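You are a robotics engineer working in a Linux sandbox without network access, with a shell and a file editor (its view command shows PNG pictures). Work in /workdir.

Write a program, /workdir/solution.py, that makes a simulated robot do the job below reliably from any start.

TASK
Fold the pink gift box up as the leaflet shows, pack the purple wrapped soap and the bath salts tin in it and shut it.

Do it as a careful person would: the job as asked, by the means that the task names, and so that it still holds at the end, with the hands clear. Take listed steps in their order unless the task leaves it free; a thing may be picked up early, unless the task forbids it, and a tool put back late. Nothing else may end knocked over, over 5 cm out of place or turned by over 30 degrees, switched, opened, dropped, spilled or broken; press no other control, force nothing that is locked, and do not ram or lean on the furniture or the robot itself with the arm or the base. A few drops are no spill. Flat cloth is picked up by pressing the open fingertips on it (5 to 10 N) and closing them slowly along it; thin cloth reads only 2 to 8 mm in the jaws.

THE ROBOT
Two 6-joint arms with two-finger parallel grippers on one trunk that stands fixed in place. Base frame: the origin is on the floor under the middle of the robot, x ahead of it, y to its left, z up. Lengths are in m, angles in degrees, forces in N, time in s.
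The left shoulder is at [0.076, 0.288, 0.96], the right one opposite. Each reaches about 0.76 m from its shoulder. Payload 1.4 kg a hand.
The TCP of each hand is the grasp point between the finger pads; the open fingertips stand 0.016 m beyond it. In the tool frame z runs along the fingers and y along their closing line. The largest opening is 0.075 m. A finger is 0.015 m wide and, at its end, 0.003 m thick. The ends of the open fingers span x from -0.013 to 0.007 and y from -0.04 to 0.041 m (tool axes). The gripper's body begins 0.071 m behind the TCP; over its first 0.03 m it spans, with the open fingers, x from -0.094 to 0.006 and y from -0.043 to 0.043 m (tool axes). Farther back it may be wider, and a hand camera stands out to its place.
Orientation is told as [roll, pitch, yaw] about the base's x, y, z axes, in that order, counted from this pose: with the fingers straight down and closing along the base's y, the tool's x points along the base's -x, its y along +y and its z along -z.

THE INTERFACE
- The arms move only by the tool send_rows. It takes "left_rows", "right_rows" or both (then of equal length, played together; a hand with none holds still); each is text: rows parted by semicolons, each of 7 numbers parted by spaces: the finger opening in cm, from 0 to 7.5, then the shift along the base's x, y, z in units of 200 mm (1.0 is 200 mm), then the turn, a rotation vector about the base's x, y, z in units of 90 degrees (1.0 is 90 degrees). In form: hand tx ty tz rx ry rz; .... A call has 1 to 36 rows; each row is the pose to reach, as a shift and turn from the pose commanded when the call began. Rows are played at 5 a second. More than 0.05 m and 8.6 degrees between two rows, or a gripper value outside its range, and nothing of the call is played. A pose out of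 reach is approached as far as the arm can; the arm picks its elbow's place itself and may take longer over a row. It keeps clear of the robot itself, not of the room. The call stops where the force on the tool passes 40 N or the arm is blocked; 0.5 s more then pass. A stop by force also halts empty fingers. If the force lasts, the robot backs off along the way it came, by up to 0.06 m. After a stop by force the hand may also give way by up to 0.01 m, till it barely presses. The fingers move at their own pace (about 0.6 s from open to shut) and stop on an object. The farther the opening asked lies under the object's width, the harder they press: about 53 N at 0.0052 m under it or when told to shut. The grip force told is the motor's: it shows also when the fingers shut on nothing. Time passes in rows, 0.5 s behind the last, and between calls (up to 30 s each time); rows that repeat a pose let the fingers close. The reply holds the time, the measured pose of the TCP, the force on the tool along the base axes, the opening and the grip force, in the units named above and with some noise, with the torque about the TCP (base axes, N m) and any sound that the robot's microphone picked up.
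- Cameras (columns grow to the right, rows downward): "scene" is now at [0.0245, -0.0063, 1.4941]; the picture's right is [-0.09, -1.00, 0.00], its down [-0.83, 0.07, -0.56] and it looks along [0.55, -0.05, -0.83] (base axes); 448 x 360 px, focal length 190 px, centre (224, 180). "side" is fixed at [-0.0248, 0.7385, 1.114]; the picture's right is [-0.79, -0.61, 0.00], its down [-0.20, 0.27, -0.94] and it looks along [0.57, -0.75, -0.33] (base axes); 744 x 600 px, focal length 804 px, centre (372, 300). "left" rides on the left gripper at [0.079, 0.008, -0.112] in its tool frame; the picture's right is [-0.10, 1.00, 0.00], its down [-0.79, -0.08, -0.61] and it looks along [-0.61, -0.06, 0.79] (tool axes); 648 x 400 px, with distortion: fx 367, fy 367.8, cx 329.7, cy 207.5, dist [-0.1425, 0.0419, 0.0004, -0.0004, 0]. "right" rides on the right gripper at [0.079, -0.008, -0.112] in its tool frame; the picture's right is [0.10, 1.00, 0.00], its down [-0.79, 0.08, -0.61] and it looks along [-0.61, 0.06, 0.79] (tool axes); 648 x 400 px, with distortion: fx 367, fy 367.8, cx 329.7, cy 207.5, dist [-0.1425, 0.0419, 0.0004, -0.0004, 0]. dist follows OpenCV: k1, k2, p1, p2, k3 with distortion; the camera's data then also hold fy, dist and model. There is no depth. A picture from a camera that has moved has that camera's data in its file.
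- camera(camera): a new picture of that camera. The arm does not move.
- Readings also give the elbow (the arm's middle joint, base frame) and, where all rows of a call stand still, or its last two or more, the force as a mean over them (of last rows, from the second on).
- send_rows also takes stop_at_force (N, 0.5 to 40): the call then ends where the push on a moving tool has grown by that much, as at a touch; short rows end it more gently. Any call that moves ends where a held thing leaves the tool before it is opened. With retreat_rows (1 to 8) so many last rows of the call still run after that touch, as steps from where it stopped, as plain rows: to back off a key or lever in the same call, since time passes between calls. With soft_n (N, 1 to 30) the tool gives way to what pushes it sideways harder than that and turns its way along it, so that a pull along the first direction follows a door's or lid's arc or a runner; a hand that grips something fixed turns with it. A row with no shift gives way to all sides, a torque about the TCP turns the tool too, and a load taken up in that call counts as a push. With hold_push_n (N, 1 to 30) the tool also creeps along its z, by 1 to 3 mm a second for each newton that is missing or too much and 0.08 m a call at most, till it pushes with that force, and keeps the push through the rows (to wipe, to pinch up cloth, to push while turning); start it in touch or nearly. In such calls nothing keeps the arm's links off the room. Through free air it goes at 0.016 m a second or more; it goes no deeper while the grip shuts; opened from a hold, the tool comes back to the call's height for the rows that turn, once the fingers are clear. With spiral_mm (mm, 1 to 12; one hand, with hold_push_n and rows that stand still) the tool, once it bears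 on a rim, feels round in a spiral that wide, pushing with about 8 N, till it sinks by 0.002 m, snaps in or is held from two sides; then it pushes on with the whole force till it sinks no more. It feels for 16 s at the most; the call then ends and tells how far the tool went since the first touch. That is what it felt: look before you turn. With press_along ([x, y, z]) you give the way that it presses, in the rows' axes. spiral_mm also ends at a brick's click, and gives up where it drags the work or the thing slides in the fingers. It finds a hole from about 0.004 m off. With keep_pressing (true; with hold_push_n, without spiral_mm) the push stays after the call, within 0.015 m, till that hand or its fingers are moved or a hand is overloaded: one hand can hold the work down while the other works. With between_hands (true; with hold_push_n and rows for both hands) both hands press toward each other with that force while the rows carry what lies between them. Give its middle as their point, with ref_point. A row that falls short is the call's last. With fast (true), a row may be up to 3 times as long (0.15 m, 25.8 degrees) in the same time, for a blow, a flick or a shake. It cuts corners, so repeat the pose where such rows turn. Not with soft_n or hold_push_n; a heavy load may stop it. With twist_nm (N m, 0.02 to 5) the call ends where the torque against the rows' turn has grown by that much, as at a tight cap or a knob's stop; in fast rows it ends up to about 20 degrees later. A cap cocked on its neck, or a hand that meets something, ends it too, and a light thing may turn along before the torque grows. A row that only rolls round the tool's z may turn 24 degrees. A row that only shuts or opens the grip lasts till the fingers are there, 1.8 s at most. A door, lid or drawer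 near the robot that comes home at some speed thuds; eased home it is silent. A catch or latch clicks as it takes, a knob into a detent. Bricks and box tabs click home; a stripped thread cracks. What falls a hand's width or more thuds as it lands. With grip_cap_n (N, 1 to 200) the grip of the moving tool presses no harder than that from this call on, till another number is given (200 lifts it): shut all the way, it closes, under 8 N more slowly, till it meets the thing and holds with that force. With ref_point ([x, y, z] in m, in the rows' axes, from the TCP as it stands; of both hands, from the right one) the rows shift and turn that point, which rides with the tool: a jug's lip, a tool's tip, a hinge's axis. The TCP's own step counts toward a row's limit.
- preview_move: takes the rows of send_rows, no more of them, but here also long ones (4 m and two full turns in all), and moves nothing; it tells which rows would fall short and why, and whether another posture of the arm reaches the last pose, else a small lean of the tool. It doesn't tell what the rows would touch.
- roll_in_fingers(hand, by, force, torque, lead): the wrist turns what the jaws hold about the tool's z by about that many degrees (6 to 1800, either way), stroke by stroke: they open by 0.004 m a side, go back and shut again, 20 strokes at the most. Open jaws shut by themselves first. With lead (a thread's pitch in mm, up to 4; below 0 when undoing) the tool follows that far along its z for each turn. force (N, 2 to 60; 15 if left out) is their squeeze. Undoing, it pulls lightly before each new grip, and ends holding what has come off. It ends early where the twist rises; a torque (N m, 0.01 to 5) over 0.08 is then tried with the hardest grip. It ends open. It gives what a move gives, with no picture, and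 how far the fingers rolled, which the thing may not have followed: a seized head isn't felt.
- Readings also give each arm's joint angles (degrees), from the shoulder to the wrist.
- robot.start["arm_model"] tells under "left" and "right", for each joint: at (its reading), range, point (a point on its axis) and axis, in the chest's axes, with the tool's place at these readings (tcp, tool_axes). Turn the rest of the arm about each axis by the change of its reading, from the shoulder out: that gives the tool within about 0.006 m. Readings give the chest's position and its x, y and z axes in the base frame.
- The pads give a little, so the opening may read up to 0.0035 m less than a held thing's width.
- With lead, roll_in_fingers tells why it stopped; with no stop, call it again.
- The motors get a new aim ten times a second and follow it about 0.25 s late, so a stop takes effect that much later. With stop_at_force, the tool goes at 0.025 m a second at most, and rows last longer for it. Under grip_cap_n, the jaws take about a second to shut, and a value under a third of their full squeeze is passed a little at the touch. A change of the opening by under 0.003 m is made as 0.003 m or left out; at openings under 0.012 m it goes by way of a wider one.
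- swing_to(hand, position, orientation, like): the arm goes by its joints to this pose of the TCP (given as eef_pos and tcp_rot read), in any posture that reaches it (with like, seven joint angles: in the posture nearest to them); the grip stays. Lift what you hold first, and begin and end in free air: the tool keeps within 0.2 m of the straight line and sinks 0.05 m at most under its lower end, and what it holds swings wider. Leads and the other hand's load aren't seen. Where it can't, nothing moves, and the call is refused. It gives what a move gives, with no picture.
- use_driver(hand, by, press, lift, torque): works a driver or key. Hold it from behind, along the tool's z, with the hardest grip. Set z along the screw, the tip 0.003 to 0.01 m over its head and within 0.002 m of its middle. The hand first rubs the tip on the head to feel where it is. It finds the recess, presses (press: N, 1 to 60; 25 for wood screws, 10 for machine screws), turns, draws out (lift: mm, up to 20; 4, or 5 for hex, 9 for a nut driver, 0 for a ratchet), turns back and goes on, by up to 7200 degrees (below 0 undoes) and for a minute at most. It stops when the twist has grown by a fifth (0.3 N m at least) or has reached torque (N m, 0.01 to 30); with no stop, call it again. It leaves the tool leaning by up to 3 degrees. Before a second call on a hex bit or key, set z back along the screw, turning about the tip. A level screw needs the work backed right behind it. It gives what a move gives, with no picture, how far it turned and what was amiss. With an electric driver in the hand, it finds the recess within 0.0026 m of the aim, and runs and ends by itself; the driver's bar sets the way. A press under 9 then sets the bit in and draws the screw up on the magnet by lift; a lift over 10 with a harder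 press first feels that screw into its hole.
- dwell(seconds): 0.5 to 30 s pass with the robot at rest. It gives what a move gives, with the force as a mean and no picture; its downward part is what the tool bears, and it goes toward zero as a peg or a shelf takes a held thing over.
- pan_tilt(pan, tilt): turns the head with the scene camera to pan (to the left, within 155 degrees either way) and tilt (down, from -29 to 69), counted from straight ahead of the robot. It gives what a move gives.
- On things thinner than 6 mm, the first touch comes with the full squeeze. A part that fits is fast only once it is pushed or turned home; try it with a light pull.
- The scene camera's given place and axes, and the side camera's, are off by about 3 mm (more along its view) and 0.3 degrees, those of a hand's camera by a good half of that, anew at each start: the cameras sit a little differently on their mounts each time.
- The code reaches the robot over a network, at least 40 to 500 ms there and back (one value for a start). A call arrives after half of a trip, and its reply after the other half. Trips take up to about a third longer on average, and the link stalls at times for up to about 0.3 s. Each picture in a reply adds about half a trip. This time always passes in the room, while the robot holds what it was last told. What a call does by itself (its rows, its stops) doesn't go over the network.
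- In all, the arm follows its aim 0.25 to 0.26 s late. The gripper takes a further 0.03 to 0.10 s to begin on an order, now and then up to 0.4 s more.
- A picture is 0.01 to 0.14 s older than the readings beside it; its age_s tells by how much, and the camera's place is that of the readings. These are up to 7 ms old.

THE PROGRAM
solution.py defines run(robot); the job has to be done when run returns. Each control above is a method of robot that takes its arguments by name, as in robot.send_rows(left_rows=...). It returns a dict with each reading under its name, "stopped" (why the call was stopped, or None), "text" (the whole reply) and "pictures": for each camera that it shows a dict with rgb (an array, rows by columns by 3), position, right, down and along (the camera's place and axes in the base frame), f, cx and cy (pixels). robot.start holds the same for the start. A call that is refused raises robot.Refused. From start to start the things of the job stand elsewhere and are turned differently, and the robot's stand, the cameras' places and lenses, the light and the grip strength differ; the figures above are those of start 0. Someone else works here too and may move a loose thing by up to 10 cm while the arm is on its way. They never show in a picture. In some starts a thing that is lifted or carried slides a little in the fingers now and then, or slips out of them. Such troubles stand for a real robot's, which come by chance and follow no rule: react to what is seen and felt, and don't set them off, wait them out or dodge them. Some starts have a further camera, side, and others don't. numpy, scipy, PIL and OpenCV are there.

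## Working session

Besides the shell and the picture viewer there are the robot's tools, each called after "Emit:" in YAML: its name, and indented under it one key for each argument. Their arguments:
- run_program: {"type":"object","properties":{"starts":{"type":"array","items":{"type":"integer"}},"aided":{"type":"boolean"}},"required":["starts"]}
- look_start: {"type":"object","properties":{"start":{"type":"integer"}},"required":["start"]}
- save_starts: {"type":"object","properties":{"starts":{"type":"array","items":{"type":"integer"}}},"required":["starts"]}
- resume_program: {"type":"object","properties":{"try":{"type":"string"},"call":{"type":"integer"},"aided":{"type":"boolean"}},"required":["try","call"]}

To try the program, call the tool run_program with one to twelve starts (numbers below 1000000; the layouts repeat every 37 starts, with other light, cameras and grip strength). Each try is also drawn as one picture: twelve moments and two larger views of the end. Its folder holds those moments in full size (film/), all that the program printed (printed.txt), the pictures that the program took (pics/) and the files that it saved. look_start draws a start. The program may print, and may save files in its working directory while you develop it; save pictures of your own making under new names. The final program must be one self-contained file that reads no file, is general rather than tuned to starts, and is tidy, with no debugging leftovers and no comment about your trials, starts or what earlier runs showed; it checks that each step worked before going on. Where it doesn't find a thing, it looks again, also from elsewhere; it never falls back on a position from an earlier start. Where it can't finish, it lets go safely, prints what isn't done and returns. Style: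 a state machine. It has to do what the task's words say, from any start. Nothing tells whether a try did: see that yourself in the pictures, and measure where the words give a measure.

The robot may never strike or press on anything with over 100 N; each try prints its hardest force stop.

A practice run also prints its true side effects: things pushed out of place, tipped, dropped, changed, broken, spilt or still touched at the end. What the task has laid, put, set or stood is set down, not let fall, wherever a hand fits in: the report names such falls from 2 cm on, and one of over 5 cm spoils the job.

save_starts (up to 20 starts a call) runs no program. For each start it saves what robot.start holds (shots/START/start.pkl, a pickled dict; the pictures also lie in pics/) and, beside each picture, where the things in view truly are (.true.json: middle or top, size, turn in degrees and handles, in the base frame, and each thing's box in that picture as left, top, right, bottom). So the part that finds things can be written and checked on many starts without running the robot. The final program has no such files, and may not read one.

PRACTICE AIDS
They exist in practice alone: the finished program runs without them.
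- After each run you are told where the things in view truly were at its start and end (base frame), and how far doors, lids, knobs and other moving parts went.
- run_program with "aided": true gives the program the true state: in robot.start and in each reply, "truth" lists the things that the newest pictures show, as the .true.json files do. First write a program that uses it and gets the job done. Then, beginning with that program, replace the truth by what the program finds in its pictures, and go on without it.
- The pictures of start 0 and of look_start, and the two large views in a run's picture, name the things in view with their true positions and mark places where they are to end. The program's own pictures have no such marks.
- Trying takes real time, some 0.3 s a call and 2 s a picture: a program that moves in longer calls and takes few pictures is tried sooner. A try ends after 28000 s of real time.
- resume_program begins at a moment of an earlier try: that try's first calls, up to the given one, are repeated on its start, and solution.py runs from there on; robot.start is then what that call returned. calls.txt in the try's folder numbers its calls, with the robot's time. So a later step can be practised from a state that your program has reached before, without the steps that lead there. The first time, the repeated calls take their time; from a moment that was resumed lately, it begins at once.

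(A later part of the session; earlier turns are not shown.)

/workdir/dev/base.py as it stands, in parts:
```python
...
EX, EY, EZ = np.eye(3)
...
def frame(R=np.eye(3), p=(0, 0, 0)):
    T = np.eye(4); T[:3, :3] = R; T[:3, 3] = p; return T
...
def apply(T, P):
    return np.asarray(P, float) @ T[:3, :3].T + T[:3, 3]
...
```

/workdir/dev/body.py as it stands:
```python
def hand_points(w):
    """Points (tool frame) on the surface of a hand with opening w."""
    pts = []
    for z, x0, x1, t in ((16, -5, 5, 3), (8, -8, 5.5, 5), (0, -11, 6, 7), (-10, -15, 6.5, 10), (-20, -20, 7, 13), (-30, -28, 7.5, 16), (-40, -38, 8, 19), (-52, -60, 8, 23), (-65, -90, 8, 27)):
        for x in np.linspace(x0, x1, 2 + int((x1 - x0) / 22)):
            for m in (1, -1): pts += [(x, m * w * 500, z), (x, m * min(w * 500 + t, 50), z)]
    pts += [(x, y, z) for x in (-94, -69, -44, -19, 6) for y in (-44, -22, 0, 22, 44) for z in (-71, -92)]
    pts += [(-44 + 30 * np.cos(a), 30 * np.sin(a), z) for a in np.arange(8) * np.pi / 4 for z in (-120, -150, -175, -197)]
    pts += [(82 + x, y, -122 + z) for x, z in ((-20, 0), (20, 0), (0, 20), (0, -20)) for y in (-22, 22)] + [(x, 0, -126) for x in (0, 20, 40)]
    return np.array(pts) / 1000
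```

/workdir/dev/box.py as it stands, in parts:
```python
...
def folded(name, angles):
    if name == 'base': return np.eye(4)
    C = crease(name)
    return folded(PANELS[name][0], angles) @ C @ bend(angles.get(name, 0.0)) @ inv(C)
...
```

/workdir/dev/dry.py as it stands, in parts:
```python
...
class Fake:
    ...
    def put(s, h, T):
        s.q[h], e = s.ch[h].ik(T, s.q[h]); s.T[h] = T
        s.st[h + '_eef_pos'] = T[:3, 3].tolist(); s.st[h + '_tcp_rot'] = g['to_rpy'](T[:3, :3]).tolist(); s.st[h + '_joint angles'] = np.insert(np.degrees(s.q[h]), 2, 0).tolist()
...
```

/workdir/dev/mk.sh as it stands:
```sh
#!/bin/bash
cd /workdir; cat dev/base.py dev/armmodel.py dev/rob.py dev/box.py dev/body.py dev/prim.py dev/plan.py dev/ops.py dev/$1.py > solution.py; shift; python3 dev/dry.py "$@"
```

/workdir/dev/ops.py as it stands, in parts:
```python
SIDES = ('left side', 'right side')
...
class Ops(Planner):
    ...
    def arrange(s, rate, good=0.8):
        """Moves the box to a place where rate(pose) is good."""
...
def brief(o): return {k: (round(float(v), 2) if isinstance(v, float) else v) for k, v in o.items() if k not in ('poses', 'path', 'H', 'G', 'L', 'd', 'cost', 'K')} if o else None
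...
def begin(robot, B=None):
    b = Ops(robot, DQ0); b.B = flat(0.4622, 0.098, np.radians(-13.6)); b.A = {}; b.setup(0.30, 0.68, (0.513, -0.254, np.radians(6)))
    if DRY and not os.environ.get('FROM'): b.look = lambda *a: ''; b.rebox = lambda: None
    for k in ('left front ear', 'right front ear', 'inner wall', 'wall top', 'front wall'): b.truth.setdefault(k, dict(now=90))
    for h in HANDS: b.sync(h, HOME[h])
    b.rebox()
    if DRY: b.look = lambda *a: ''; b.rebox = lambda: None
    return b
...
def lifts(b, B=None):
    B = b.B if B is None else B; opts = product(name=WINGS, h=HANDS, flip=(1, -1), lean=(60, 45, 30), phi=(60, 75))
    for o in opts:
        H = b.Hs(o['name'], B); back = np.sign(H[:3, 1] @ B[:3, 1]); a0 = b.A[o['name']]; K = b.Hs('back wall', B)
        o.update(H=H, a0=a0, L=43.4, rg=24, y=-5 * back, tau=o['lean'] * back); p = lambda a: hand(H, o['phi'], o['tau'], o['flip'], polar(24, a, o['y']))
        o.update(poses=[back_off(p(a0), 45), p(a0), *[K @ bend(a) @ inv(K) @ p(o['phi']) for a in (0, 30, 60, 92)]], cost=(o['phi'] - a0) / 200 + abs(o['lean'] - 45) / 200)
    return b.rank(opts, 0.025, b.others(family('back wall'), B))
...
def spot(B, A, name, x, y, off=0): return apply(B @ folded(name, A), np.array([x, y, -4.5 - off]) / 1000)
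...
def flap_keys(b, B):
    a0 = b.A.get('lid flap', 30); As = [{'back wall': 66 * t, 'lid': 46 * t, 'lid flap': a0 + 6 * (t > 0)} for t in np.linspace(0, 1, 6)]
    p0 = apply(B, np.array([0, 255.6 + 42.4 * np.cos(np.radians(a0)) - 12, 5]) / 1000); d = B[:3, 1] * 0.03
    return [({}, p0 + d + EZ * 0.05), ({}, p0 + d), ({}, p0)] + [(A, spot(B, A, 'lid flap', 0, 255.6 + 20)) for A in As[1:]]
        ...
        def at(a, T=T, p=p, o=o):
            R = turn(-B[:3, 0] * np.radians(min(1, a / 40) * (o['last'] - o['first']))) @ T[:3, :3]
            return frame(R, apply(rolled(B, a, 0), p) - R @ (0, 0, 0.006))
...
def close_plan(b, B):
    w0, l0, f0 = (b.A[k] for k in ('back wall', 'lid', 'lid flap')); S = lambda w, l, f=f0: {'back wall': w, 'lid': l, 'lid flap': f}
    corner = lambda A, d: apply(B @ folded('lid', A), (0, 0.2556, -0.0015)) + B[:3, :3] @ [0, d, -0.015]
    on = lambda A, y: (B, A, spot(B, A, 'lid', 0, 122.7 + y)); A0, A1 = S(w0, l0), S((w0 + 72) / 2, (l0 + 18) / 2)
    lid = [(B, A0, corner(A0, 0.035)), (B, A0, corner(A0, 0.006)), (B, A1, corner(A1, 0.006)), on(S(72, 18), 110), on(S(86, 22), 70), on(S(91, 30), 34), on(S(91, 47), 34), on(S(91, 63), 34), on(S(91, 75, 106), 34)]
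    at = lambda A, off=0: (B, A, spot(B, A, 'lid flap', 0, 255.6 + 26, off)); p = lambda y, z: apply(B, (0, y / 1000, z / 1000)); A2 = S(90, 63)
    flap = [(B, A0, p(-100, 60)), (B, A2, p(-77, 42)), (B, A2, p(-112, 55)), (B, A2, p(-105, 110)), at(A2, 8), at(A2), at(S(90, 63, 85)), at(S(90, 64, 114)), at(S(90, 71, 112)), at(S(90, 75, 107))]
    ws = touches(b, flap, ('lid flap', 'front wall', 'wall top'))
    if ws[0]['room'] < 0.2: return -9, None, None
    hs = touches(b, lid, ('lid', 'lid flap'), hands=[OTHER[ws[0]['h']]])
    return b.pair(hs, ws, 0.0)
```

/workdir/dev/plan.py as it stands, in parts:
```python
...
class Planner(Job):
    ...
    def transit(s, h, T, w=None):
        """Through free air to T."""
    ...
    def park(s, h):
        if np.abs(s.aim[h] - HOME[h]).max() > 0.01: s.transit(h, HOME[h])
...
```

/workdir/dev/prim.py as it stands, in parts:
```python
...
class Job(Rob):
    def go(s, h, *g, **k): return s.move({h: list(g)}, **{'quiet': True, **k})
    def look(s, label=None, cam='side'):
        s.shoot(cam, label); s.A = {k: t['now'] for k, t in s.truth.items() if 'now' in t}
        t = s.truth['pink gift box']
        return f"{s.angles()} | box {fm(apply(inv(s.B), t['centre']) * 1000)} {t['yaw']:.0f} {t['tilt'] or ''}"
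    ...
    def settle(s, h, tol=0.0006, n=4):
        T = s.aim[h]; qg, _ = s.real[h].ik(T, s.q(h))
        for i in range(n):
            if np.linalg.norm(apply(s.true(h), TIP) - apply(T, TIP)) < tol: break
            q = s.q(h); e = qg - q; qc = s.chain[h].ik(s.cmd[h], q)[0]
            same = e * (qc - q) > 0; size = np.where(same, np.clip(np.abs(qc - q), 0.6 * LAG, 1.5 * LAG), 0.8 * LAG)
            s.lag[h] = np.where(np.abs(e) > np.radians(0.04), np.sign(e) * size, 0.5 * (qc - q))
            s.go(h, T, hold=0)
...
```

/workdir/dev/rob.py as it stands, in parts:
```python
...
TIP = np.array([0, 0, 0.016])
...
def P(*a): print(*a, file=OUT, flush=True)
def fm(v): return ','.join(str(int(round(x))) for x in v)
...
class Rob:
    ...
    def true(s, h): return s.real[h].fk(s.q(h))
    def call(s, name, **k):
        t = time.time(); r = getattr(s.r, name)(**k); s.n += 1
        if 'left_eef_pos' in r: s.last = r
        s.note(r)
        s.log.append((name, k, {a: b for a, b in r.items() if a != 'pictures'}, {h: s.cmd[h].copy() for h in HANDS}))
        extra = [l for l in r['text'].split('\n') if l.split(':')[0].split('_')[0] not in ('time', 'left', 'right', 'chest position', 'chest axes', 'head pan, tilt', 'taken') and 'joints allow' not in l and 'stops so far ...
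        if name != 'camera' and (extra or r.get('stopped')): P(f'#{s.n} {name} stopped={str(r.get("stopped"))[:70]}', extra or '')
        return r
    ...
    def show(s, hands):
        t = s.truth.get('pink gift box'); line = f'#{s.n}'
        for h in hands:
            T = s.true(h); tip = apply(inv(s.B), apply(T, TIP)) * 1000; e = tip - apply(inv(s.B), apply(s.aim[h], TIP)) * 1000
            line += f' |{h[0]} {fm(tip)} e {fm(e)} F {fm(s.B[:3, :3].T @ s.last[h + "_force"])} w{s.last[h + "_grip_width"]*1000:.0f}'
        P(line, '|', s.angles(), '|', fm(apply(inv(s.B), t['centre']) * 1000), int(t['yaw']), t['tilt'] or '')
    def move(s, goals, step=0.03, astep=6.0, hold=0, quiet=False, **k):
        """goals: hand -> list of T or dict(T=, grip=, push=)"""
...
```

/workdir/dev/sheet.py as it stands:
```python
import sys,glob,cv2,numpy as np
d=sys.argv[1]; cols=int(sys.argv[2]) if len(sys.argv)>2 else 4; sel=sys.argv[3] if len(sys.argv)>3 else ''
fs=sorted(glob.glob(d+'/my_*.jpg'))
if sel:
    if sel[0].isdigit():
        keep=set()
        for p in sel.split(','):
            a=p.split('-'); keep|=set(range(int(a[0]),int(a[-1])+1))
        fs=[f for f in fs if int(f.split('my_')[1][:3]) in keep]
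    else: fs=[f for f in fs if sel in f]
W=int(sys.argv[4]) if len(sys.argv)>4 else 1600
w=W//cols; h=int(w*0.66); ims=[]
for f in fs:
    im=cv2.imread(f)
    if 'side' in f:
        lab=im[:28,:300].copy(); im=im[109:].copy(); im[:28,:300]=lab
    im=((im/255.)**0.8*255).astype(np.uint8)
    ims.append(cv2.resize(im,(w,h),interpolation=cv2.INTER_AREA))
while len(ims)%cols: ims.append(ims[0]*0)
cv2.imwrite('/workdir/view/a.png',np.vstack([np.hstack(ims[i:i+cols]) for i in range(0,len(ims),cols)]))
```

```bash
cd /workdir; d=$(ls -d runs/* | tail -1); echo $d; tail -1 $d/calls.txt; cat $d/out.txt | tail -n +3 | sed -E '/^#[0-9]+ \|/s/\| bw=.*//; s/(fw|iw|lfe|rfe|ls|rs)=(8[89]|90) //g' | cut -c1-200; python3 dev/sheet.py $d 4 '' 1600
```

```text
runs/052_start0
741 1396.8 s camera
box [  0.4114   0.0005 -10.9701] bw=36 iw=96 lbe=85 llw=96 lid=5 lf=53 rlw=88 wt=83
== 1.1525646430712548 {'h': 'left', 'lean': np.int64(14), 'room': 0.98, 'score': 0.98} {'h': 'right', 'lean': np.int64(40), 'room': 0.29, 'score': 0.17}
#8 |l 0,220,101 e 0,1,-1 F 4,1,-1 w0 |r -1,-78,40 e -1,-1,-2 F 0,-1,1 w0 
ready bw=36 iw=96 lbe=85 llw=96 lid=5 lf=53 rbe=84 rlw=88 wt=83 | box 0,0,-1 -11 
#10 |l -2,160,147 e -2,-3,0 F -1,0,-1 w0 |r -1,-78,40 e -1,-1,-2 F -1,-1,0 w0 
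L2 bw=55 iw=96 lbe=87 llw=96 lid=9 lf=53 rbe=87 rlw=88 wt=83 | box 0,-1,-1 -11 
#12 |l 0,88,161 e 0,-4,3 F -2,1,-1 w0 |r 1,-77,41 e 1,0,-1 F -1,0,1 w0 
L3 bw=77 iw=96 lbe=89 llw=96 lid=13 lf=53 rbe=89 rlw=88 wt=83 | box 0,-1,-1 -11 
#14 |l 1,52,122 e 1,-6,2 F 1,1,2 w0 |r 1,-77,40 e 1,0,-2 F 0,0,1 w0 
L4 bw=90 iw=96 lbe=90 llw=96 lid=18 lf=53 rbe=90 rlw=88 wt=83 | box 0,-1,-1 -11 
#16 |l -1,52,88 e -1,-5,5 F -1,2,5 w0 |r 1,-77,40 e 1,0,-2 F 0,0,1 w0 
L5 bw=90 iw=96 lbe=90 llw=96 lid=30 lf=53 rbe=90 rlw=88 wt=83 | box 0,-2,-1 -11 
#18 |l -1,43,80 e -1,-6,3 F -2,2,3 w0 |r 1,-77,40 e 1,0,-2 F 0,-1,2 w0 
L6 bw=90 iw=96 lbe=90 llw=96 lid=46 lf=53 rbe=90 rlw=88 wt=83 | box 0,-2,-1 -11 
#20 |l -1,37,68 e -1,-5,-2 F -2,1,3 w0 |r 1,-77,40 e 1,0,-2 F -1,-2,1 w0 
L7 bw=90 iw=96 lbe=90 llw=96 lid=65 lf=53 rbe=90 rlw=88 wt=83 | box 0,-2,-1 -11 
#22 |l -1,37,68 e -1,-5,-2 F -2,0,3 w0 |r -2,-74,100 e -2,-2,-4 F -2,-3,2 w0 
F5 bw=90 iw=96 lbe=90 llw=96 lid=66 lf=53 rbe=90 rlw=88 wt=83 | box 0,-2,-1 -11 
#24 |l -1,43,65 e -1,1,-5 F -2,2,3 w0 |r -1,-52,85 e -1,1,2 F -1,-6,2 w0 
F7 bw=86 iw=96 lbe=89 llw=96 lid=76 lf=75 rbe=89 rlw=88 wt=83 | box 0,5,-1 -11 
#26 |l -1,43,62 e -1,3,-4 F 1,2,6 w0 |r 1,-53,74 e 1,4,5 F 0,-4,2 w0 
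F8 bw=86 iw=96 lbe=89 llw=95 lid=81 lf=68 rbe=89 rlw=88 wt=83 | box 0,9,-1 -11 
#28 |l -1,42,60 e -1,3,-4 F 1,1,5 w0 |r 1,-54,66 e 1,6,7 F 0,-4,3 w0 
F9 bw=87 iw=96 lbe=89 llw=95 lid=84 lf=58 rbe=89 rlw=88 wt=83 | box 1,10,-1 -11 
#30 |l -1,39,59 e -1,1,-5 F -1,2,3 w0 |r 1,-70,105 e 1,0,1 F 0,-1,-2 w0 
off bw=90 iw=96 lbe=90 llw=95 lid=83 lf=55 rbe=90 rlw=88 wt=83 | box 1,10,-1 -11 
#33 |l -1,59,103 e -1,0,-1 F -1,-1,-2 w0 |r 0,-42,98 e 0,-1,-2 F -1,-2,0 w0 
top bw=88 iw=96 lbe=90 llw=95 lid=72 lf=55 rbe=90 rlw=88 wt=83 | box 1,10,-1 -11 
#35 |l 0,59,103 e 0,0,-1 F 1,-1,-1 w0 |r -3,-48,67 e -3,-6,-7 F 0,-1,4 w0 
p1 bw=87 iw=96 lbe=89 llw=95 lid=86 lf=49 rbe=89 rlw=88 wt=83 | box -1,12,-1 -11 
#37 |l 0,59,103 e 0,0,0 F 0,0,0 w0 |r -5,-49,51 e -5,-7,-5 F -2,-3,14 w0 
p2 bw=88 iw=96 lbe=89 llw=95 lid=92 lf=-21 rbe=89 rlw=88 wt=83 | box -1,12,-1 -11 
#40 |l 1,59,105 e 1,0,1 F 1,-1,-1 w0 |r 0,-59,111 e 0,2,2 F -1,0,-2 w0 
free bw=85 iw=96 lbe=89 llw=95 lid=73 rbe=89 rlw=88 wt=83 | box -1,12,-1 -11 
#44 |l -191,391,213 e -2,0,1 F 1,0,0 w0 |r -30,-435,212 e -1,-1,0 F 0,0,0 w0 
end bw=52 iw=96 lbe=87 llw=95 lid=56 rbe=87 rlw=88 wt=83 | box -1,12,-1 -11 
```

```bash
cd /workdir; python3 dev/sheet.py runs/052_start0 3 2,4,7,8,9,10 1400
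```

```text
(no output)
```

View /workdir/view/a.png

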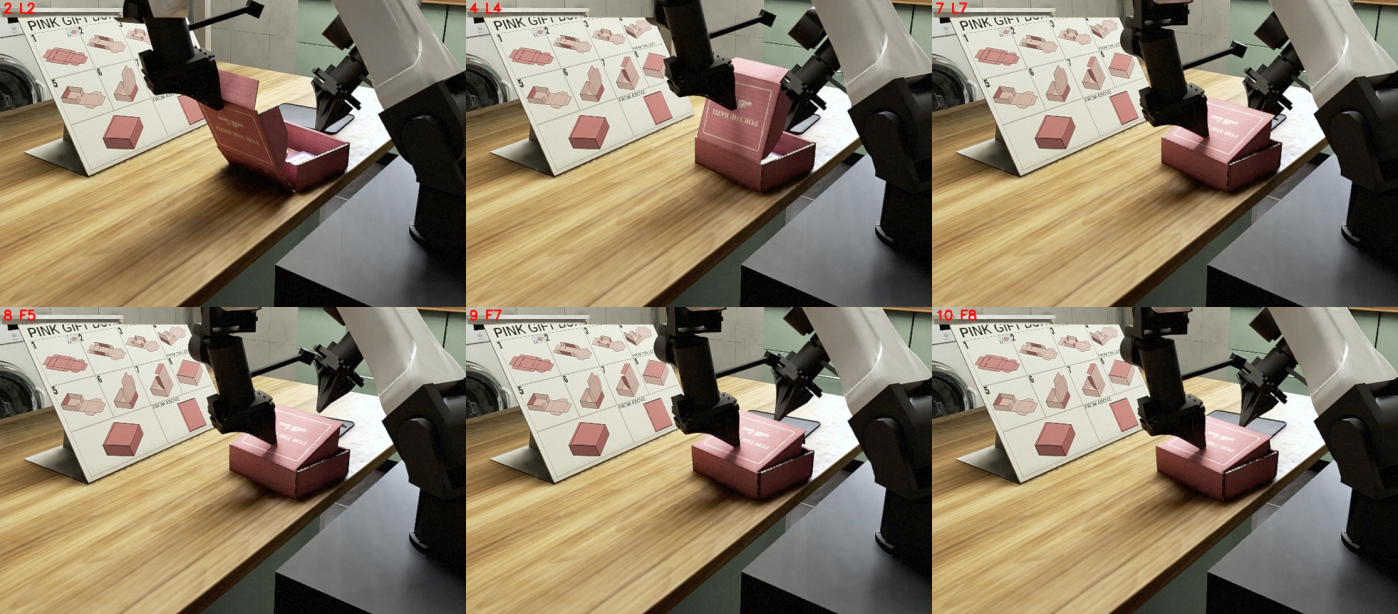

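```bash
cd /workdir; sed -i "s/spot(B, A, 'lid flap', 0, 255.6 + 26, off)/spot(B, A, 'lid flap', 0, 255.6 + 32, off)/" dev/ops.py
cat > dev/e39.py <<'EOF'
def work(robot):
    b = begin(robot)
    for k in SIDES: b.A.setdefault(k, 89)
    b.arrange(lambda B: close_plan(b, B)[0], 1.0); sc, a, o = close_plan(b, b.B); P('==', sc, brief(a), brief(o)); g, h = a['h'], o['h']; L, F = a['poses'], o['poses']
    b.at[h] = b.at[g] = TIP; B = b.B; Y = B[:3, 1]; f0 = b.A['lid flap']; P('==', (B[:3, :3].T @ F[0][:3, :3]).round(2).tolist())
    def note(s): b.show([g, h]); P(s, b.look(s), fm(B[:3, :3].T @ b.push[g]), fm(B[:3, :3].T @ b.push[h]))
    b.transit(h, F[0], 0.0); b.go(h, F[1], step=0.01); b.transit(g, L[0], 0.0); b.go(g, L[1], step=0.01)
    b.go(g, *[dict(T=L[i], push=push) for i, push in ((2, -Y), (3, -1.5 * Y), (4, -1.5 * Y), (5, -1.5 * Y - EZ), (6, -1.5 * Y - 2 * EZ), (7, -1.0 * Y - 2.5 * EZ))], step=0.008, hold=1); note('L7')
    b.go(h, *F[2:5], step=0.012); b.settle(h); note('F4')
    S = lambda l, f: {'back wall': 90, 'lid': l, 'lid flap': f}; put = lambda T, p: frame(T[:3, :3], p - T[:3, :3] @ TIP); extra = {g: np.zeros(3), h: np.zeros(3)}
    for l, f in [(63, f) for f in np.linspace(f0, 112, 6)] + [(67, 114), (71, 112), (75, 108), (78, 104)]:
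        A = S(l, f); n = (B @ folded('lid flap', A))[:3, 2] * 0.0036 * (f - f0) / 0.032 * 0.8
        goal = {h: (put(F[0], spot(B, A, 'lid flap', 0, 255.6 + 33)), n), g: (put(L[0], spot(B, A, 'lid', 0, 122.7 + 34)), -Y * (1 + 0.7 * (n @ Y)) - 2.5 * EZ)}
        for i in range(3):
            b.move({k: [dict(T=T, push=p + extra[k])] for k, (T, p) in goal.items()}, step=0.004, quiet=True)
            e = {k: apply(b.aim[k], TIP) - apply(b.true(k), TIP) for k in goal}
            if max(np.linalg.norm(v) for v in e.values()) < 0.002: break
            for k in goal: extra[k] = np.clip(extra[k] + e[k] * [120, 120, 300], -4, 4)
        note(f'{l} {f:.0f}')
    T = b.aim[h]; up = lambda T, y, z: frame(p=Y * y / 1000 + EZ * z / 1000) @ T
    b.move({h: [dict(push=0 * EZ), up(T, -15, 8), up(T, -10, 50)], g: [dict(push=-Y - 4 * EZ)]}, step=0.012, quiet=True); note('off')
    b.go(h, up(T, 25, 50), step=0.012); note('top')
    b.move({h: [dict(T=up(T, 23, 20), push=-2 * EZ)], g: [dict(push=-Y - 2 * EZ)]}, step=0.005, quiet=True); b.go(g, dict(push=0 * EZ), up(b.aim[g], 20, 40)); note('p1')
    b.go(h, dict(T=put(T, apply(B, (0, -0.04, 0.056))), push=-8 * EZ), step=0.005, hold=2); note('p2'); b.call('dwell', seconds=15)
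    b.go(h, dict(push=0 * EZ), up(T, 0, 50)); note('free'); b.park(h); b.park(g); b.call('dwell', seconds=30); note('end')
EOF
FROM=051_start0:78 dev/mk.sh e39
cat > dev/out.sh <<'EOF'
#!/bin/bash
cd /workdir; d=$(ls -d runs/* | tail -1); echo $d $(tail -1 $d/calls.txt); cat $d/out.txt | tail -n +3 | sed -E '/^#[0-9]+ \|/s/\| [a-z]+=.*//; s/(fw|iw|lfe|rfe|ls|rs|wt|lbe|rbe)=(8[89]|90) //g' | cut -c1-${1:-200}
EOF
chmod +x dev/out.sh
```

```text
Traceback (most recent call last):
  File "/workdir/dev/dry.py", line 44, in <module>
    f = Fake(st); g['run'](f); g['OUT'].close()
                  ~~~~~~~~^^^
  File "solution.py", line 638, in run
    try: work(robot)
         ~~~~^^^^^^^
  File "solution.py", line 795, in work
    b.arrange(lambda B: close_plan(b, B)[0], 1.0); sc, a, o = close_plan(b, b.B); P('==', sc, brief(a), brief(o)); g, h = a['h'], o['h']; L, F = a['poses'], o['poses']
                                                                                                                          ~^^^^^
TypeError: 'NoneType' object is not subscriptable
```

Emit:
resume_program:
  try: "051_start0"
  call: 696
  aided: true

```text
start 0: the program crashed; ended at 1299 s after 4 calls; force stops 0; side effects: none; picture: runs/053_start0/film.png
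truly, at the start (base frame, m): pink gift box middle [0.462, 0.098, 0.721], turned -14.0 degrees; purple wrapped soap middle [0.556, -0.25, 0.734], turned -80.0 degrees; pink gift box inside top [0.463, 0.1, 0.723], turned -14.0 degrees; bath salts tin middle [0.47, -0.258, 0.734], turned -84.0 degrees; pink gift box left side middle [0.358, 0.124, 0.721], turned to -0.0 degrees (shut 90.0, open 0.0); pink gift box left front ear middle [0.335, 0.029, 0.721], turned to -0.0 degrees (shut 90.0, open 0.0); pink gift box front wall middle [0.439, 0.004, 0.721], turned to -0.0 degrees (shut 90.0, open 0.0); pink gift box left back ear middle [0.381, 0.218, 0.721], turned to 0.0 degrees (shut 90.0, open 0.0); pink gift box wall top middle [0.432, -0.024, 0.721], turned to -0.0 degrees (shut 90.0, open 0.0); pink gift box inner wall middle [0.426, -0.052, 0.721], turned to -0.0 degrees (shut 90.0, open 0.0); pink gift box back wall middle [0.485, 0.193, 0.721], turned to -0.0 degrees (shut 90.0, open 0.0); pink gift box right side middle [0.566, 0.073, 0.721], turned to -0.0 degrees (shut 90.0, open 0.0); pink gift box right front ear middle [0.543, -0.021, 0.721], turned to -0.0 degrees (shut 90.0, open 0.0); pink gift box left lid wing middle [0.414, 0.308, 0.721], turned to 0.0 degrees (shut 90.0, open 0.0); pink gift box lid middle [0.507, 0.282, 0.721], turned to 0.0 degrees (shut 90.0, open 0.0); pink gift box right back ear middle [0.589, 0.167, 0.721], turned to 0.0 degrees (shut 90.0, open 0.0)
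truly, at the end (base frame, m): pink gift box middle [0.411, 0.001, 0.721], turned -11.0 degrees; purple wrapped soap middle [0.382, 0.01, 0.733], turned -100.0 degrees; pink gift box inside top [0.412, 0.002, 0.723], turned -11.0 degrees; bath salts tin middle [0.443, 0.0, 0.733], turned -95.0 degrees; pink gift box lid flap middle [0.451, 0.208, 0.86], turned to 53.3 degrees (shut 90.0, open 0.0); pink gift box left lid wing middle [0.366, 0.165, 0.812], turned to 95.6 degrees (shut 90.0, open 0.0); pink gift box lid middle [0.442, 0.161, 0.795], turned to 5.3 degrees (shut 90.0, open 0.0); black soap tray middle [0.513, -0.254, 0.724], turned -84.0 degrees; pink gift box right lid wing middle [0.516, 0.136, 0.812], turned to 88.5 degrees (shut 90.0, open 0.0); pink gift box left back ear middle [0.372, 0.08, 0.748], turned to 84.9 degrees (shut 90.0, open 0.0); pink gift box wall top middle [0.398, -0.067, 0.773], turned to 82.7 degrees (shut 90.0, open 0.0); pink gift box back wall middle [0.429, 0.091, 0.737], turned to 36.0 degrees (shut 90.0, open 0.0); pink gift box front wall middle [0.398, -0.07, 0.747], turned to 89.5 degrees (shut 90.0, open 0.0); pink gift box inner wall middle [0.399, -0.063, 0.748], turned to 96.4 degrees (shut 90.0, open 0.0)
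truly, parts that move: pink gift box left side turns from 90 (shut) to 0 (open) degrees: -0 at the start, -0 to -0 on the way, -0 at the end; pink gift box left front ear turns from 90 (shut) to 0 (open) degrees: -0 at the start, -0 to -0 on the way, -0 at the end; pink gift box front wall turns from 90 (shut) to 0 (open) degrees: -0 at the start, -0 to 89.5 on the way, 89.5 at the end; pink gift box left back ear turns from 90 (shut) to 0 (open) degrees: 0 at the start, 0 to 84.9 on the way, 84.9 at the end; pink gift box wall top turns from 90 (shut) to 0 (open) degrees: -0 at the start, -0 to 82.7 on the way, 82.7 at the end; pink gift box inner wall turns from 90 (shut) to 0 (open) degrees: -0 at the start, -0 to 96.4 on the way, 96.4 at the end; pink gift box back wall turns from 90 (shut) to 0 (open) degrees: -0 at the start, -0 to 36 on the way, 36 at the end; pink gift box right side turns from 90 (shut) to 0 (open) degrees: -0 at the start, -0 to -0 on the way, -0 at the end
Traceback (most recent call last):
  File "solution.py", line 638, in run
    try: work(robot)
         ~~~~^^^^^^^
  File "solution.py", line 795, in work
    b.arrange(lambda B: close_plan(b, B)[0], 1.0); sc, a, o = close_plan(b, b.B); P('==', sc, brief(a), brief(o)); g, h = a['h'], o['h']; L, F = a['poses'], o['poses']
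                                                                                                                          ~^^^^^
TypeError: 'NoneType' object is not subscriptable
```

```bash
cd /workdir; dev/out.sh
```

```text
runs/053_start0 700 1298.8 s camera
box [  0.4114   0.0005 -10.9701] bw=36 iw=96 lbe=85 llw=96 lid=5 lf=53 rlw=88 wt=83
== -9 None None
```

```bash
cd /workdir; sed -i "s/spot(B, A, 'lid flap', 0, 255.6 + 32, off)/spot(B, A, 'lid flap', 0, 255.6 + (26 if A['lid'] > 70 else 33), off)/" dev/ops.py; FROM=051_start0:78 dev/mk.sh e39
```

```text
== 1.1530889446790829 {'h': 'left', 'lean': np.int64(14), 'room': 0.98, 'score': 0.98} {'h': 'right', 'lean': np.int64(40), 'room': 0.29, 'score': 0.17}
== [[-0.91, 0.2, 0.36], [0.38, 0.76, 0.53], [-0.17, 0.62, -0.77]]
rows 287
```

Emit:
resume_program:
  try: "051_start0"
  call: 696
  aided: true

```text
start 0: the program ran to its end; ended at 1427 s after 70 calls; force stops 0; side effects: none; picture: runs/054_start0/film.png
truly, at the start (base frame, m): pink gift box middle [0.462, 0.098, 0.721], turned -14.0 degrees; purple wrapped soap middle [0.556, -0.25, 0.734], turned -80.0 degrees; pink gift box inside top [0.463, 0.1, 0.723], turned -14.0 degrees; bath salts tin middle [0.47, -0.258, 0.734], turned -84.0 degrees; pink gift box left side middle [0.358, 0.124, 0.721], turned to -0.0 degrees (shut 90.0, open 0.0); pink gift box left front ear middle [0.335, 0.029, 0.721], turned to -0.0 degrees (shut 90.0, open 0.0); pink gift box front wall middle [0.439, 0.004, 0.721], turned to -0.0 degrees (shut 90.0, open 0.0); pink gift box left back ear middle [0.381, 0.218, 0.721], turned to 0.0 degrees (shut 90.0, open 0.0); pink gift box wall top middle [0.432, -0.024, 0.721], turned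 to -0.0 degrees (shut 90.0, open 0.0); pink gift box inner wall middle [0.426, -0.052, 0.721], turned to -0.0 degrees (shut 90.0, open 0.0); pink gift box back wall middle [0.485, 0.193, 0.721], turned to -0.0 degrees (shut 90.0, open 0.0); pink gift box right side middle [0.566, 0.073, 0.721], turned to -0.0 degrees (shut 90.0, open 0.0); pink gift box right front ear middle [0.543, -0.021, 0.721], turned to -0.0 degrees (shut 90.0, open 0.0); pink gift box left lid wing middle [0.414, 0.308, 0.721], turned to 0.0 degrees (shut 90.0, open 0.0); pink gift box lid middle [0.507, 0.282, 0.721], turned to 0.0 degrees (shut 90.0, open 0.0); pink gift box right back ear middle [0.589, 0.167, 0.721], turned to 0.0 degrees (shut 90.0, open 0.0)
truly, at the end (base frame, m): pink gift box middle [0.4, -0.056, 0.721], turned -14.0 degrees; purple wrapped soap middle [0.372, -0.04, 0.733], turned -104.0 degrees; pink gift box inside top [0.4, -0.055, 0.723], turned -14.0 degrees; bath salts tin middle [0.433, -0.054, 0.733], turned -97.0 degrees; pink gift box lid flap middle [0.441, 0.113, 0.885], turned to 61.9 degrees (shut 90.0, open 0.0); black soap tray middle [0.513, -0.254, 0.724], turned -84.0 degrees; pink gift box wall top middle [0.383, -0.123, 0.773], turned to 82.7 degrees (shut 90.0, open 0.0); pink gift box left lid wing middle [0.358, 0.09, 0.826], turned to 95.6 degrees (shut 90.0, open 0.0); pink gift box front wall middle [0.382, -0.126, 0.747], turned to 89.5 degrees (shut 90.0, open 0.0); pink gift box inner wall middle [0.384, -0.119, 0.748], turned to 96.4 degrees (shut 90.0, open 0.0); pink gift box lid middle [0.435, 0.085, 0.812], turned to 10.4 degrees (shut 90.0, open 0.0); pink gift box left side middle [0.32, -0.037, 0.747], turned to 88.8 degrees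 (shut 90.0, open 0.0); pink gift box right side middle [0.479, -0.076, 0.747], turned to 88.8 degrees (shut 90.0, open 0.0); pink gift box right lid wing middle [0.506, 0.053, 0.826], turned to 88.4 degrees (shut 90.0, open 0.0); pink gift box left back ear middle [0.364, 0.025, 0.748], turned to 85.9 degrees (shut 90.0, open 0.0)
truly, parts that move: pink gift box left side turns from 90 (shut) to 0 (open) degrees: -0 at the start, -0 to 88.8 on the way, 88.8 at the end; pink gift box left front ear turns from 90 (shut) to 0 (open) degrees: -0 at the start, -0 to -0 on the way, -0 at the end; pink gift box front wall turns from 90 (shut) to 0 (open) degrees: -0 at the start, -0 to 90.1 on the way, 89.5 at the end; pink gift box left back ear turns from 90 (shut) to 0 (open) degrees: 0 at the start, 0 to 90.1 on the way, 85.9 at the end; pink gift box wall top turns from 90 (shut) to 0 (open) degrees: -0 at the start, -0 to 82.7 on the way, 82.7 at the end; pink gift box inner wall turns from 90 (shut) to 0 (open) degrees: -0 at the start, -0 to 96.4 on the way, 96.4 at the end; pink gift box back wall turns from 90 (shut) to 0 (open) degrees: -0 at the start, -0 to 90.5 on the way, 64.4 at the end; pink gift box right side turns from 90 (shut) to 0 (open) degrees: -0 at the start, -0 to 88.8 on the way, 88.8 at the end
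```

```bash
cd /workdir; dev/out.sh
```

```text
runs/054_start0 766 1426.4 s camera
box [  0.4114   0.0005 -10.9701] bw=36 iw=96 lbe=85 llw=96 lid=5 lf=53 rlw=88 wt=83
== 1.1525646430712548 {'h': 'left', 'lean': np.int64(14), 'room': 0.98, 'score': 0.98} {'h': 'right', 'lean': np.int64(40), 'room': 0.29, 'score': 0.17}
== [[-0.91, 0.2, 0.36], [0.38, 0.76, 0.53], [-0.17, 0.62, -0.77]]
#9 |l 0,62,65 e 0,20,-5 F -1,6,4 w0 |r 2,-80,39 e 2,-3,-3 F -1,-3,2 w0 
L7 bw=90 iw=96 llw=96 lid=27 lf=53 rlw=88 wt=83 | box 0,-5,-1 -11  0,-1,-2 0,0,0
#15 |l -1,47,66 e -1,5,-5 F -1,2,1 w0 |r 0,-83,107 e 0,-1,-1 F -1,-2,0 w0 
F4 bw=83 iw=96 llw=96 lid=14 lf=55 rlw=88 wt=83 | box -1,-34,-1 -14  0,-1,-2 0,0,0
#19 |l -2,42,68 e -2,-1,-3 F -3,1,0 w0 |r 1,-77,100 e 1,1,-1 F -1,0,-1 w0 
63 53 bw=78 iw=96 llw=96 lid=14 lf=56 rlw=88 wt=83 | box -1,-45,-1 -13  0,-1,0 0,0,1
#23 |l 1,41,69 e 1,-2,-1 F -5,1,0 w0 |r 0,-74,94 e 0,1,0 F -1,-1,1 w0 
63 65 bw=71 iw=96 llw=96 lid=13 lf=56 rlw=88 wt=83 | box -1,-56,-1 -14  1,-1,2 0,0,1
#27 |l 1,40,70 e 1,-3,-1 F 1,-1,0 w0 |r -1,-70,88 e -1,2,-1 F 1,0,0 w0 
63 77 bw=71 iw=96 llw=96 lid=13 lf=56 rlw=88 wt=83 | box -1,-56,-1 -14  0,-1,2 0,0,0
#31 |l 1,41,70 e 1,-2,-1 F 0,0,0 w0 |r 0,-63,84 e 0,3,-1 F 0,0,1 w0 
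63 89 bw=71 iw=96 llw=96 lid=13 lf=56 rlw=88 wt=83 | box -1,-56,-1 -14  0,0,2 0,1,0
#35 |l -2,42,70 e -2,-2,-1 F -3,1,0 w0 |r 0,-59,80 e 0,2,-2 F -2,-1,0 w0 
63 100 bw=70 iw=96 llw=96 lid=13 lf=56 rlw=88 wt=83 | box -1,-56,-1 -14  0,0,2 0,0,-1
#39 |l -1,42,70 e -1,-1,-1 F -2,1,0 w0 |r -3,-49,78 e -3,5,-1 F -1,-2,1 w0 
63 112 bw=70 iw=96 llw=96 lid=13 lf=56 rlw=88 wt=83 | box -1,-57,-1 -14  0,-1,2 0,1,-1
#43 |l 0,40,69 e 0,-2,1 F -2,1,0 w0 |r -2,-50,70 e -2,5,0 F 1,0,1 w0 
67 114 bw=70 iw=96 llw=96 lid=13 lf=56 rlw=88 wt=83 | box -1,-57,-1 -14  1,-1,1 0,1,0
#47 |l 2,39,66 e 2,-2,0 F 1,0,-1 w0 |r -3,-56,59 e -3,1,-2 F 0,0,0 w0 
71 112 bw=70 iw=96 llw=96 lid=13 lf=56 rlw=88 wt=83 | box 0,-58,-1 -14  0,-1,0 0,1,0
#50 |l 0,39,63 e 0,-1,-1 F -3,1,1 w0 |r 0,-58,52 e 0,1,-1 F 0,0,2 w0 
75 108 bw=69 iw=96 llw=96 lid=13 lf=58 rlw=88 wt=83 | box 0,-58,-1 -14  0,0,0 0,1,-1
#53 |l -1,39,61 e -1,0,-1 F 0,1,1 w0 |r 0,-61,45 e 0,1,-1 F -1,0,0 w0 
78 104 bw=69 iw=96 llw=96 lid=13 lf=61 rlw=88 wt=83 | box 0,-58,-1 -14  0,0,0 1,1,0
#55 |l -4,39,54 e -4,0,-9 F 0,1,2 w0 |r 0,-72,96 e 0,0,0 F -1,-2,-3 w0 
off bw=68 iw=96 llw=96 lid=14 lf=70 rlw=88 wt=83 | box 0,-58,-1 -14  0,-1,-4 0,0,0
#57 |l -4,39,54 e -4,0,-9 F 0,0,2 w0 |r 0,-38,94 e 0,-1,-2 F -2,-2,0 w0 
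top bw=68 iw=96 llw=96 lid=14 lf=70 rlw=88 wt=83 | box 0,-58,-1 -14  0,-1,-4 0,0,0
#60 |l -1,59,101 e -1,0,-2 F -2,0,-1 w0 |r -8,-49,52 e -8,-10,-13 F 1,1,2 w0 
p1 bw=64 iw=96 llw=96 lid=14 lf=62 rlw=88 wt=83 | box 0,-58,-1 -14  0,0,0 0,0,-2
#62 |l -1,59,101 e -1,0,-2 F 0,0,-1 w0 |r -26,-69,21 e -26,-29,-35 F 0,0,4 w0 
p2 bw=64 iw=96 llw=96 lid=14 lf=62 rlw=88 wt=83 | box 0,-58,-1 -14  0,0,0 0,0,-8
#65 |l 1,59,103 e 1,0,0 F 0,0,-1 w0 |r 0,-61,95 e 0,1,-1 F 1,2,-1 w0 
free bw=64 iw=96 llw=96 lid=14 lf=62 rlw=88 wt=83 | box 0,-58,-1 -14  0,0,0 0,0,0
#69 |l -191,390,213 e -2,-1,0 F 2,1,1 w0 |r -29,-435,214 e 1,-1,2 F 1,0,0 w0 
end bw=64 iw=96 lbe=86 llw=96 lid=10 lf=62 rlw=88 wt=83 | box 0,-58,-1 -14  0,0,0 0,0,0
```

```bash
cd /workdir; ls; ls dev; wc -l dev/*.py | tail -70; ls runs | tail -5
```

```text
dev
pics
runs
shots
solution.py
start0
view
armmodel.py
base.py
body.py
box.py
cal.pkl
dry.py
e1.py
e10.py
e11.py
e12.py
e13.py
e14.py
e15.py
e16.py
e17.py
e18.py
e19.py
e2.py
e20.py
e21.py
e22.py
e23.py
e24.py
e25.py
e26.py
e27.py
e28.py
e29.py
e3.py
e30.py
e31.py
e32.py
e33.py
e34.py
e35.py
e36.py
e37.py
e38.py
e39.py
e4.py
e5.py
e6.py
e7.py
e8.py
e9.py
flatfit.py
lib0.py
mk.sh
ops.py
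out.sh
plan.py
prim.py
rect.py
rob.py
sheet.py
t1.py
t10.py
t2.py
t3.py
t4.py
t5.py
t6.py
t7.py
t8.py
t9.py
trace.py
     1 dev/armmodel.py
   118 dev/base.py
    10 dev/body.py
    26 dev/box.py
    47 dev/dry.py
    27 dev/e1.py
    41 dev/e10.py
    42 dev/e11.py
    11 dev/e12.py
    21 dev/e13.py
    12 dev/e14.py
    22 dev/e15.py
    29 dev/e16.py
    27 dev/e17.py
    23 dev/e18.py
    29 dev/e19.py
    22 dev/e2.py
    16 dev/e20.py
     7 dev/e21.py
    14 dev/e22.py
    10 dev/e23.py
    15 dev/e24.py
    25 dev/e25.py
    10 dev/e26.py
     6 dev/e27.py
    13 dev/e28.py
    11 dev/e29.py
    32 dev/e3.py
     4 dev/e30.py
     9 dev/e31.py
    10 dev/e32.py
    14 dev/e33.py
     4 dev/e34.py
    11 dev/e35.py
     5 dev/e36.py
    10 dev/e37.py
     9 dev/e38.py
    25 dev/e39.py
    27 dev/e4.py
    32 dev/e5.py
    37 dev/e6.py
    29 dev/e7.py
    39 dev/e8.py
    39 dev/e9.py
    64 dev/flatfit.py
    54 dev/lib0.py
   328 dev/ops.py
    97 dev/plan.py
   108 dev/prim.py
    36 dev/rect.py
   103 dev/rob.py
    20 dev/sheet.py
    25 dev/t1.py
    20 dev/t10.py
    19 dev/t2.py
    35 dev/t3.py
    13 dev/t4.py
    24 dev/t5.py
    11 dev/t6.py
    27 dev/t7.py
    46 dev/t8.py
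    21 dev/t9.py
     8 dev/trace.py
  2030 total
050_start0
051_start0
052_start0
053_start0
054_start0
```

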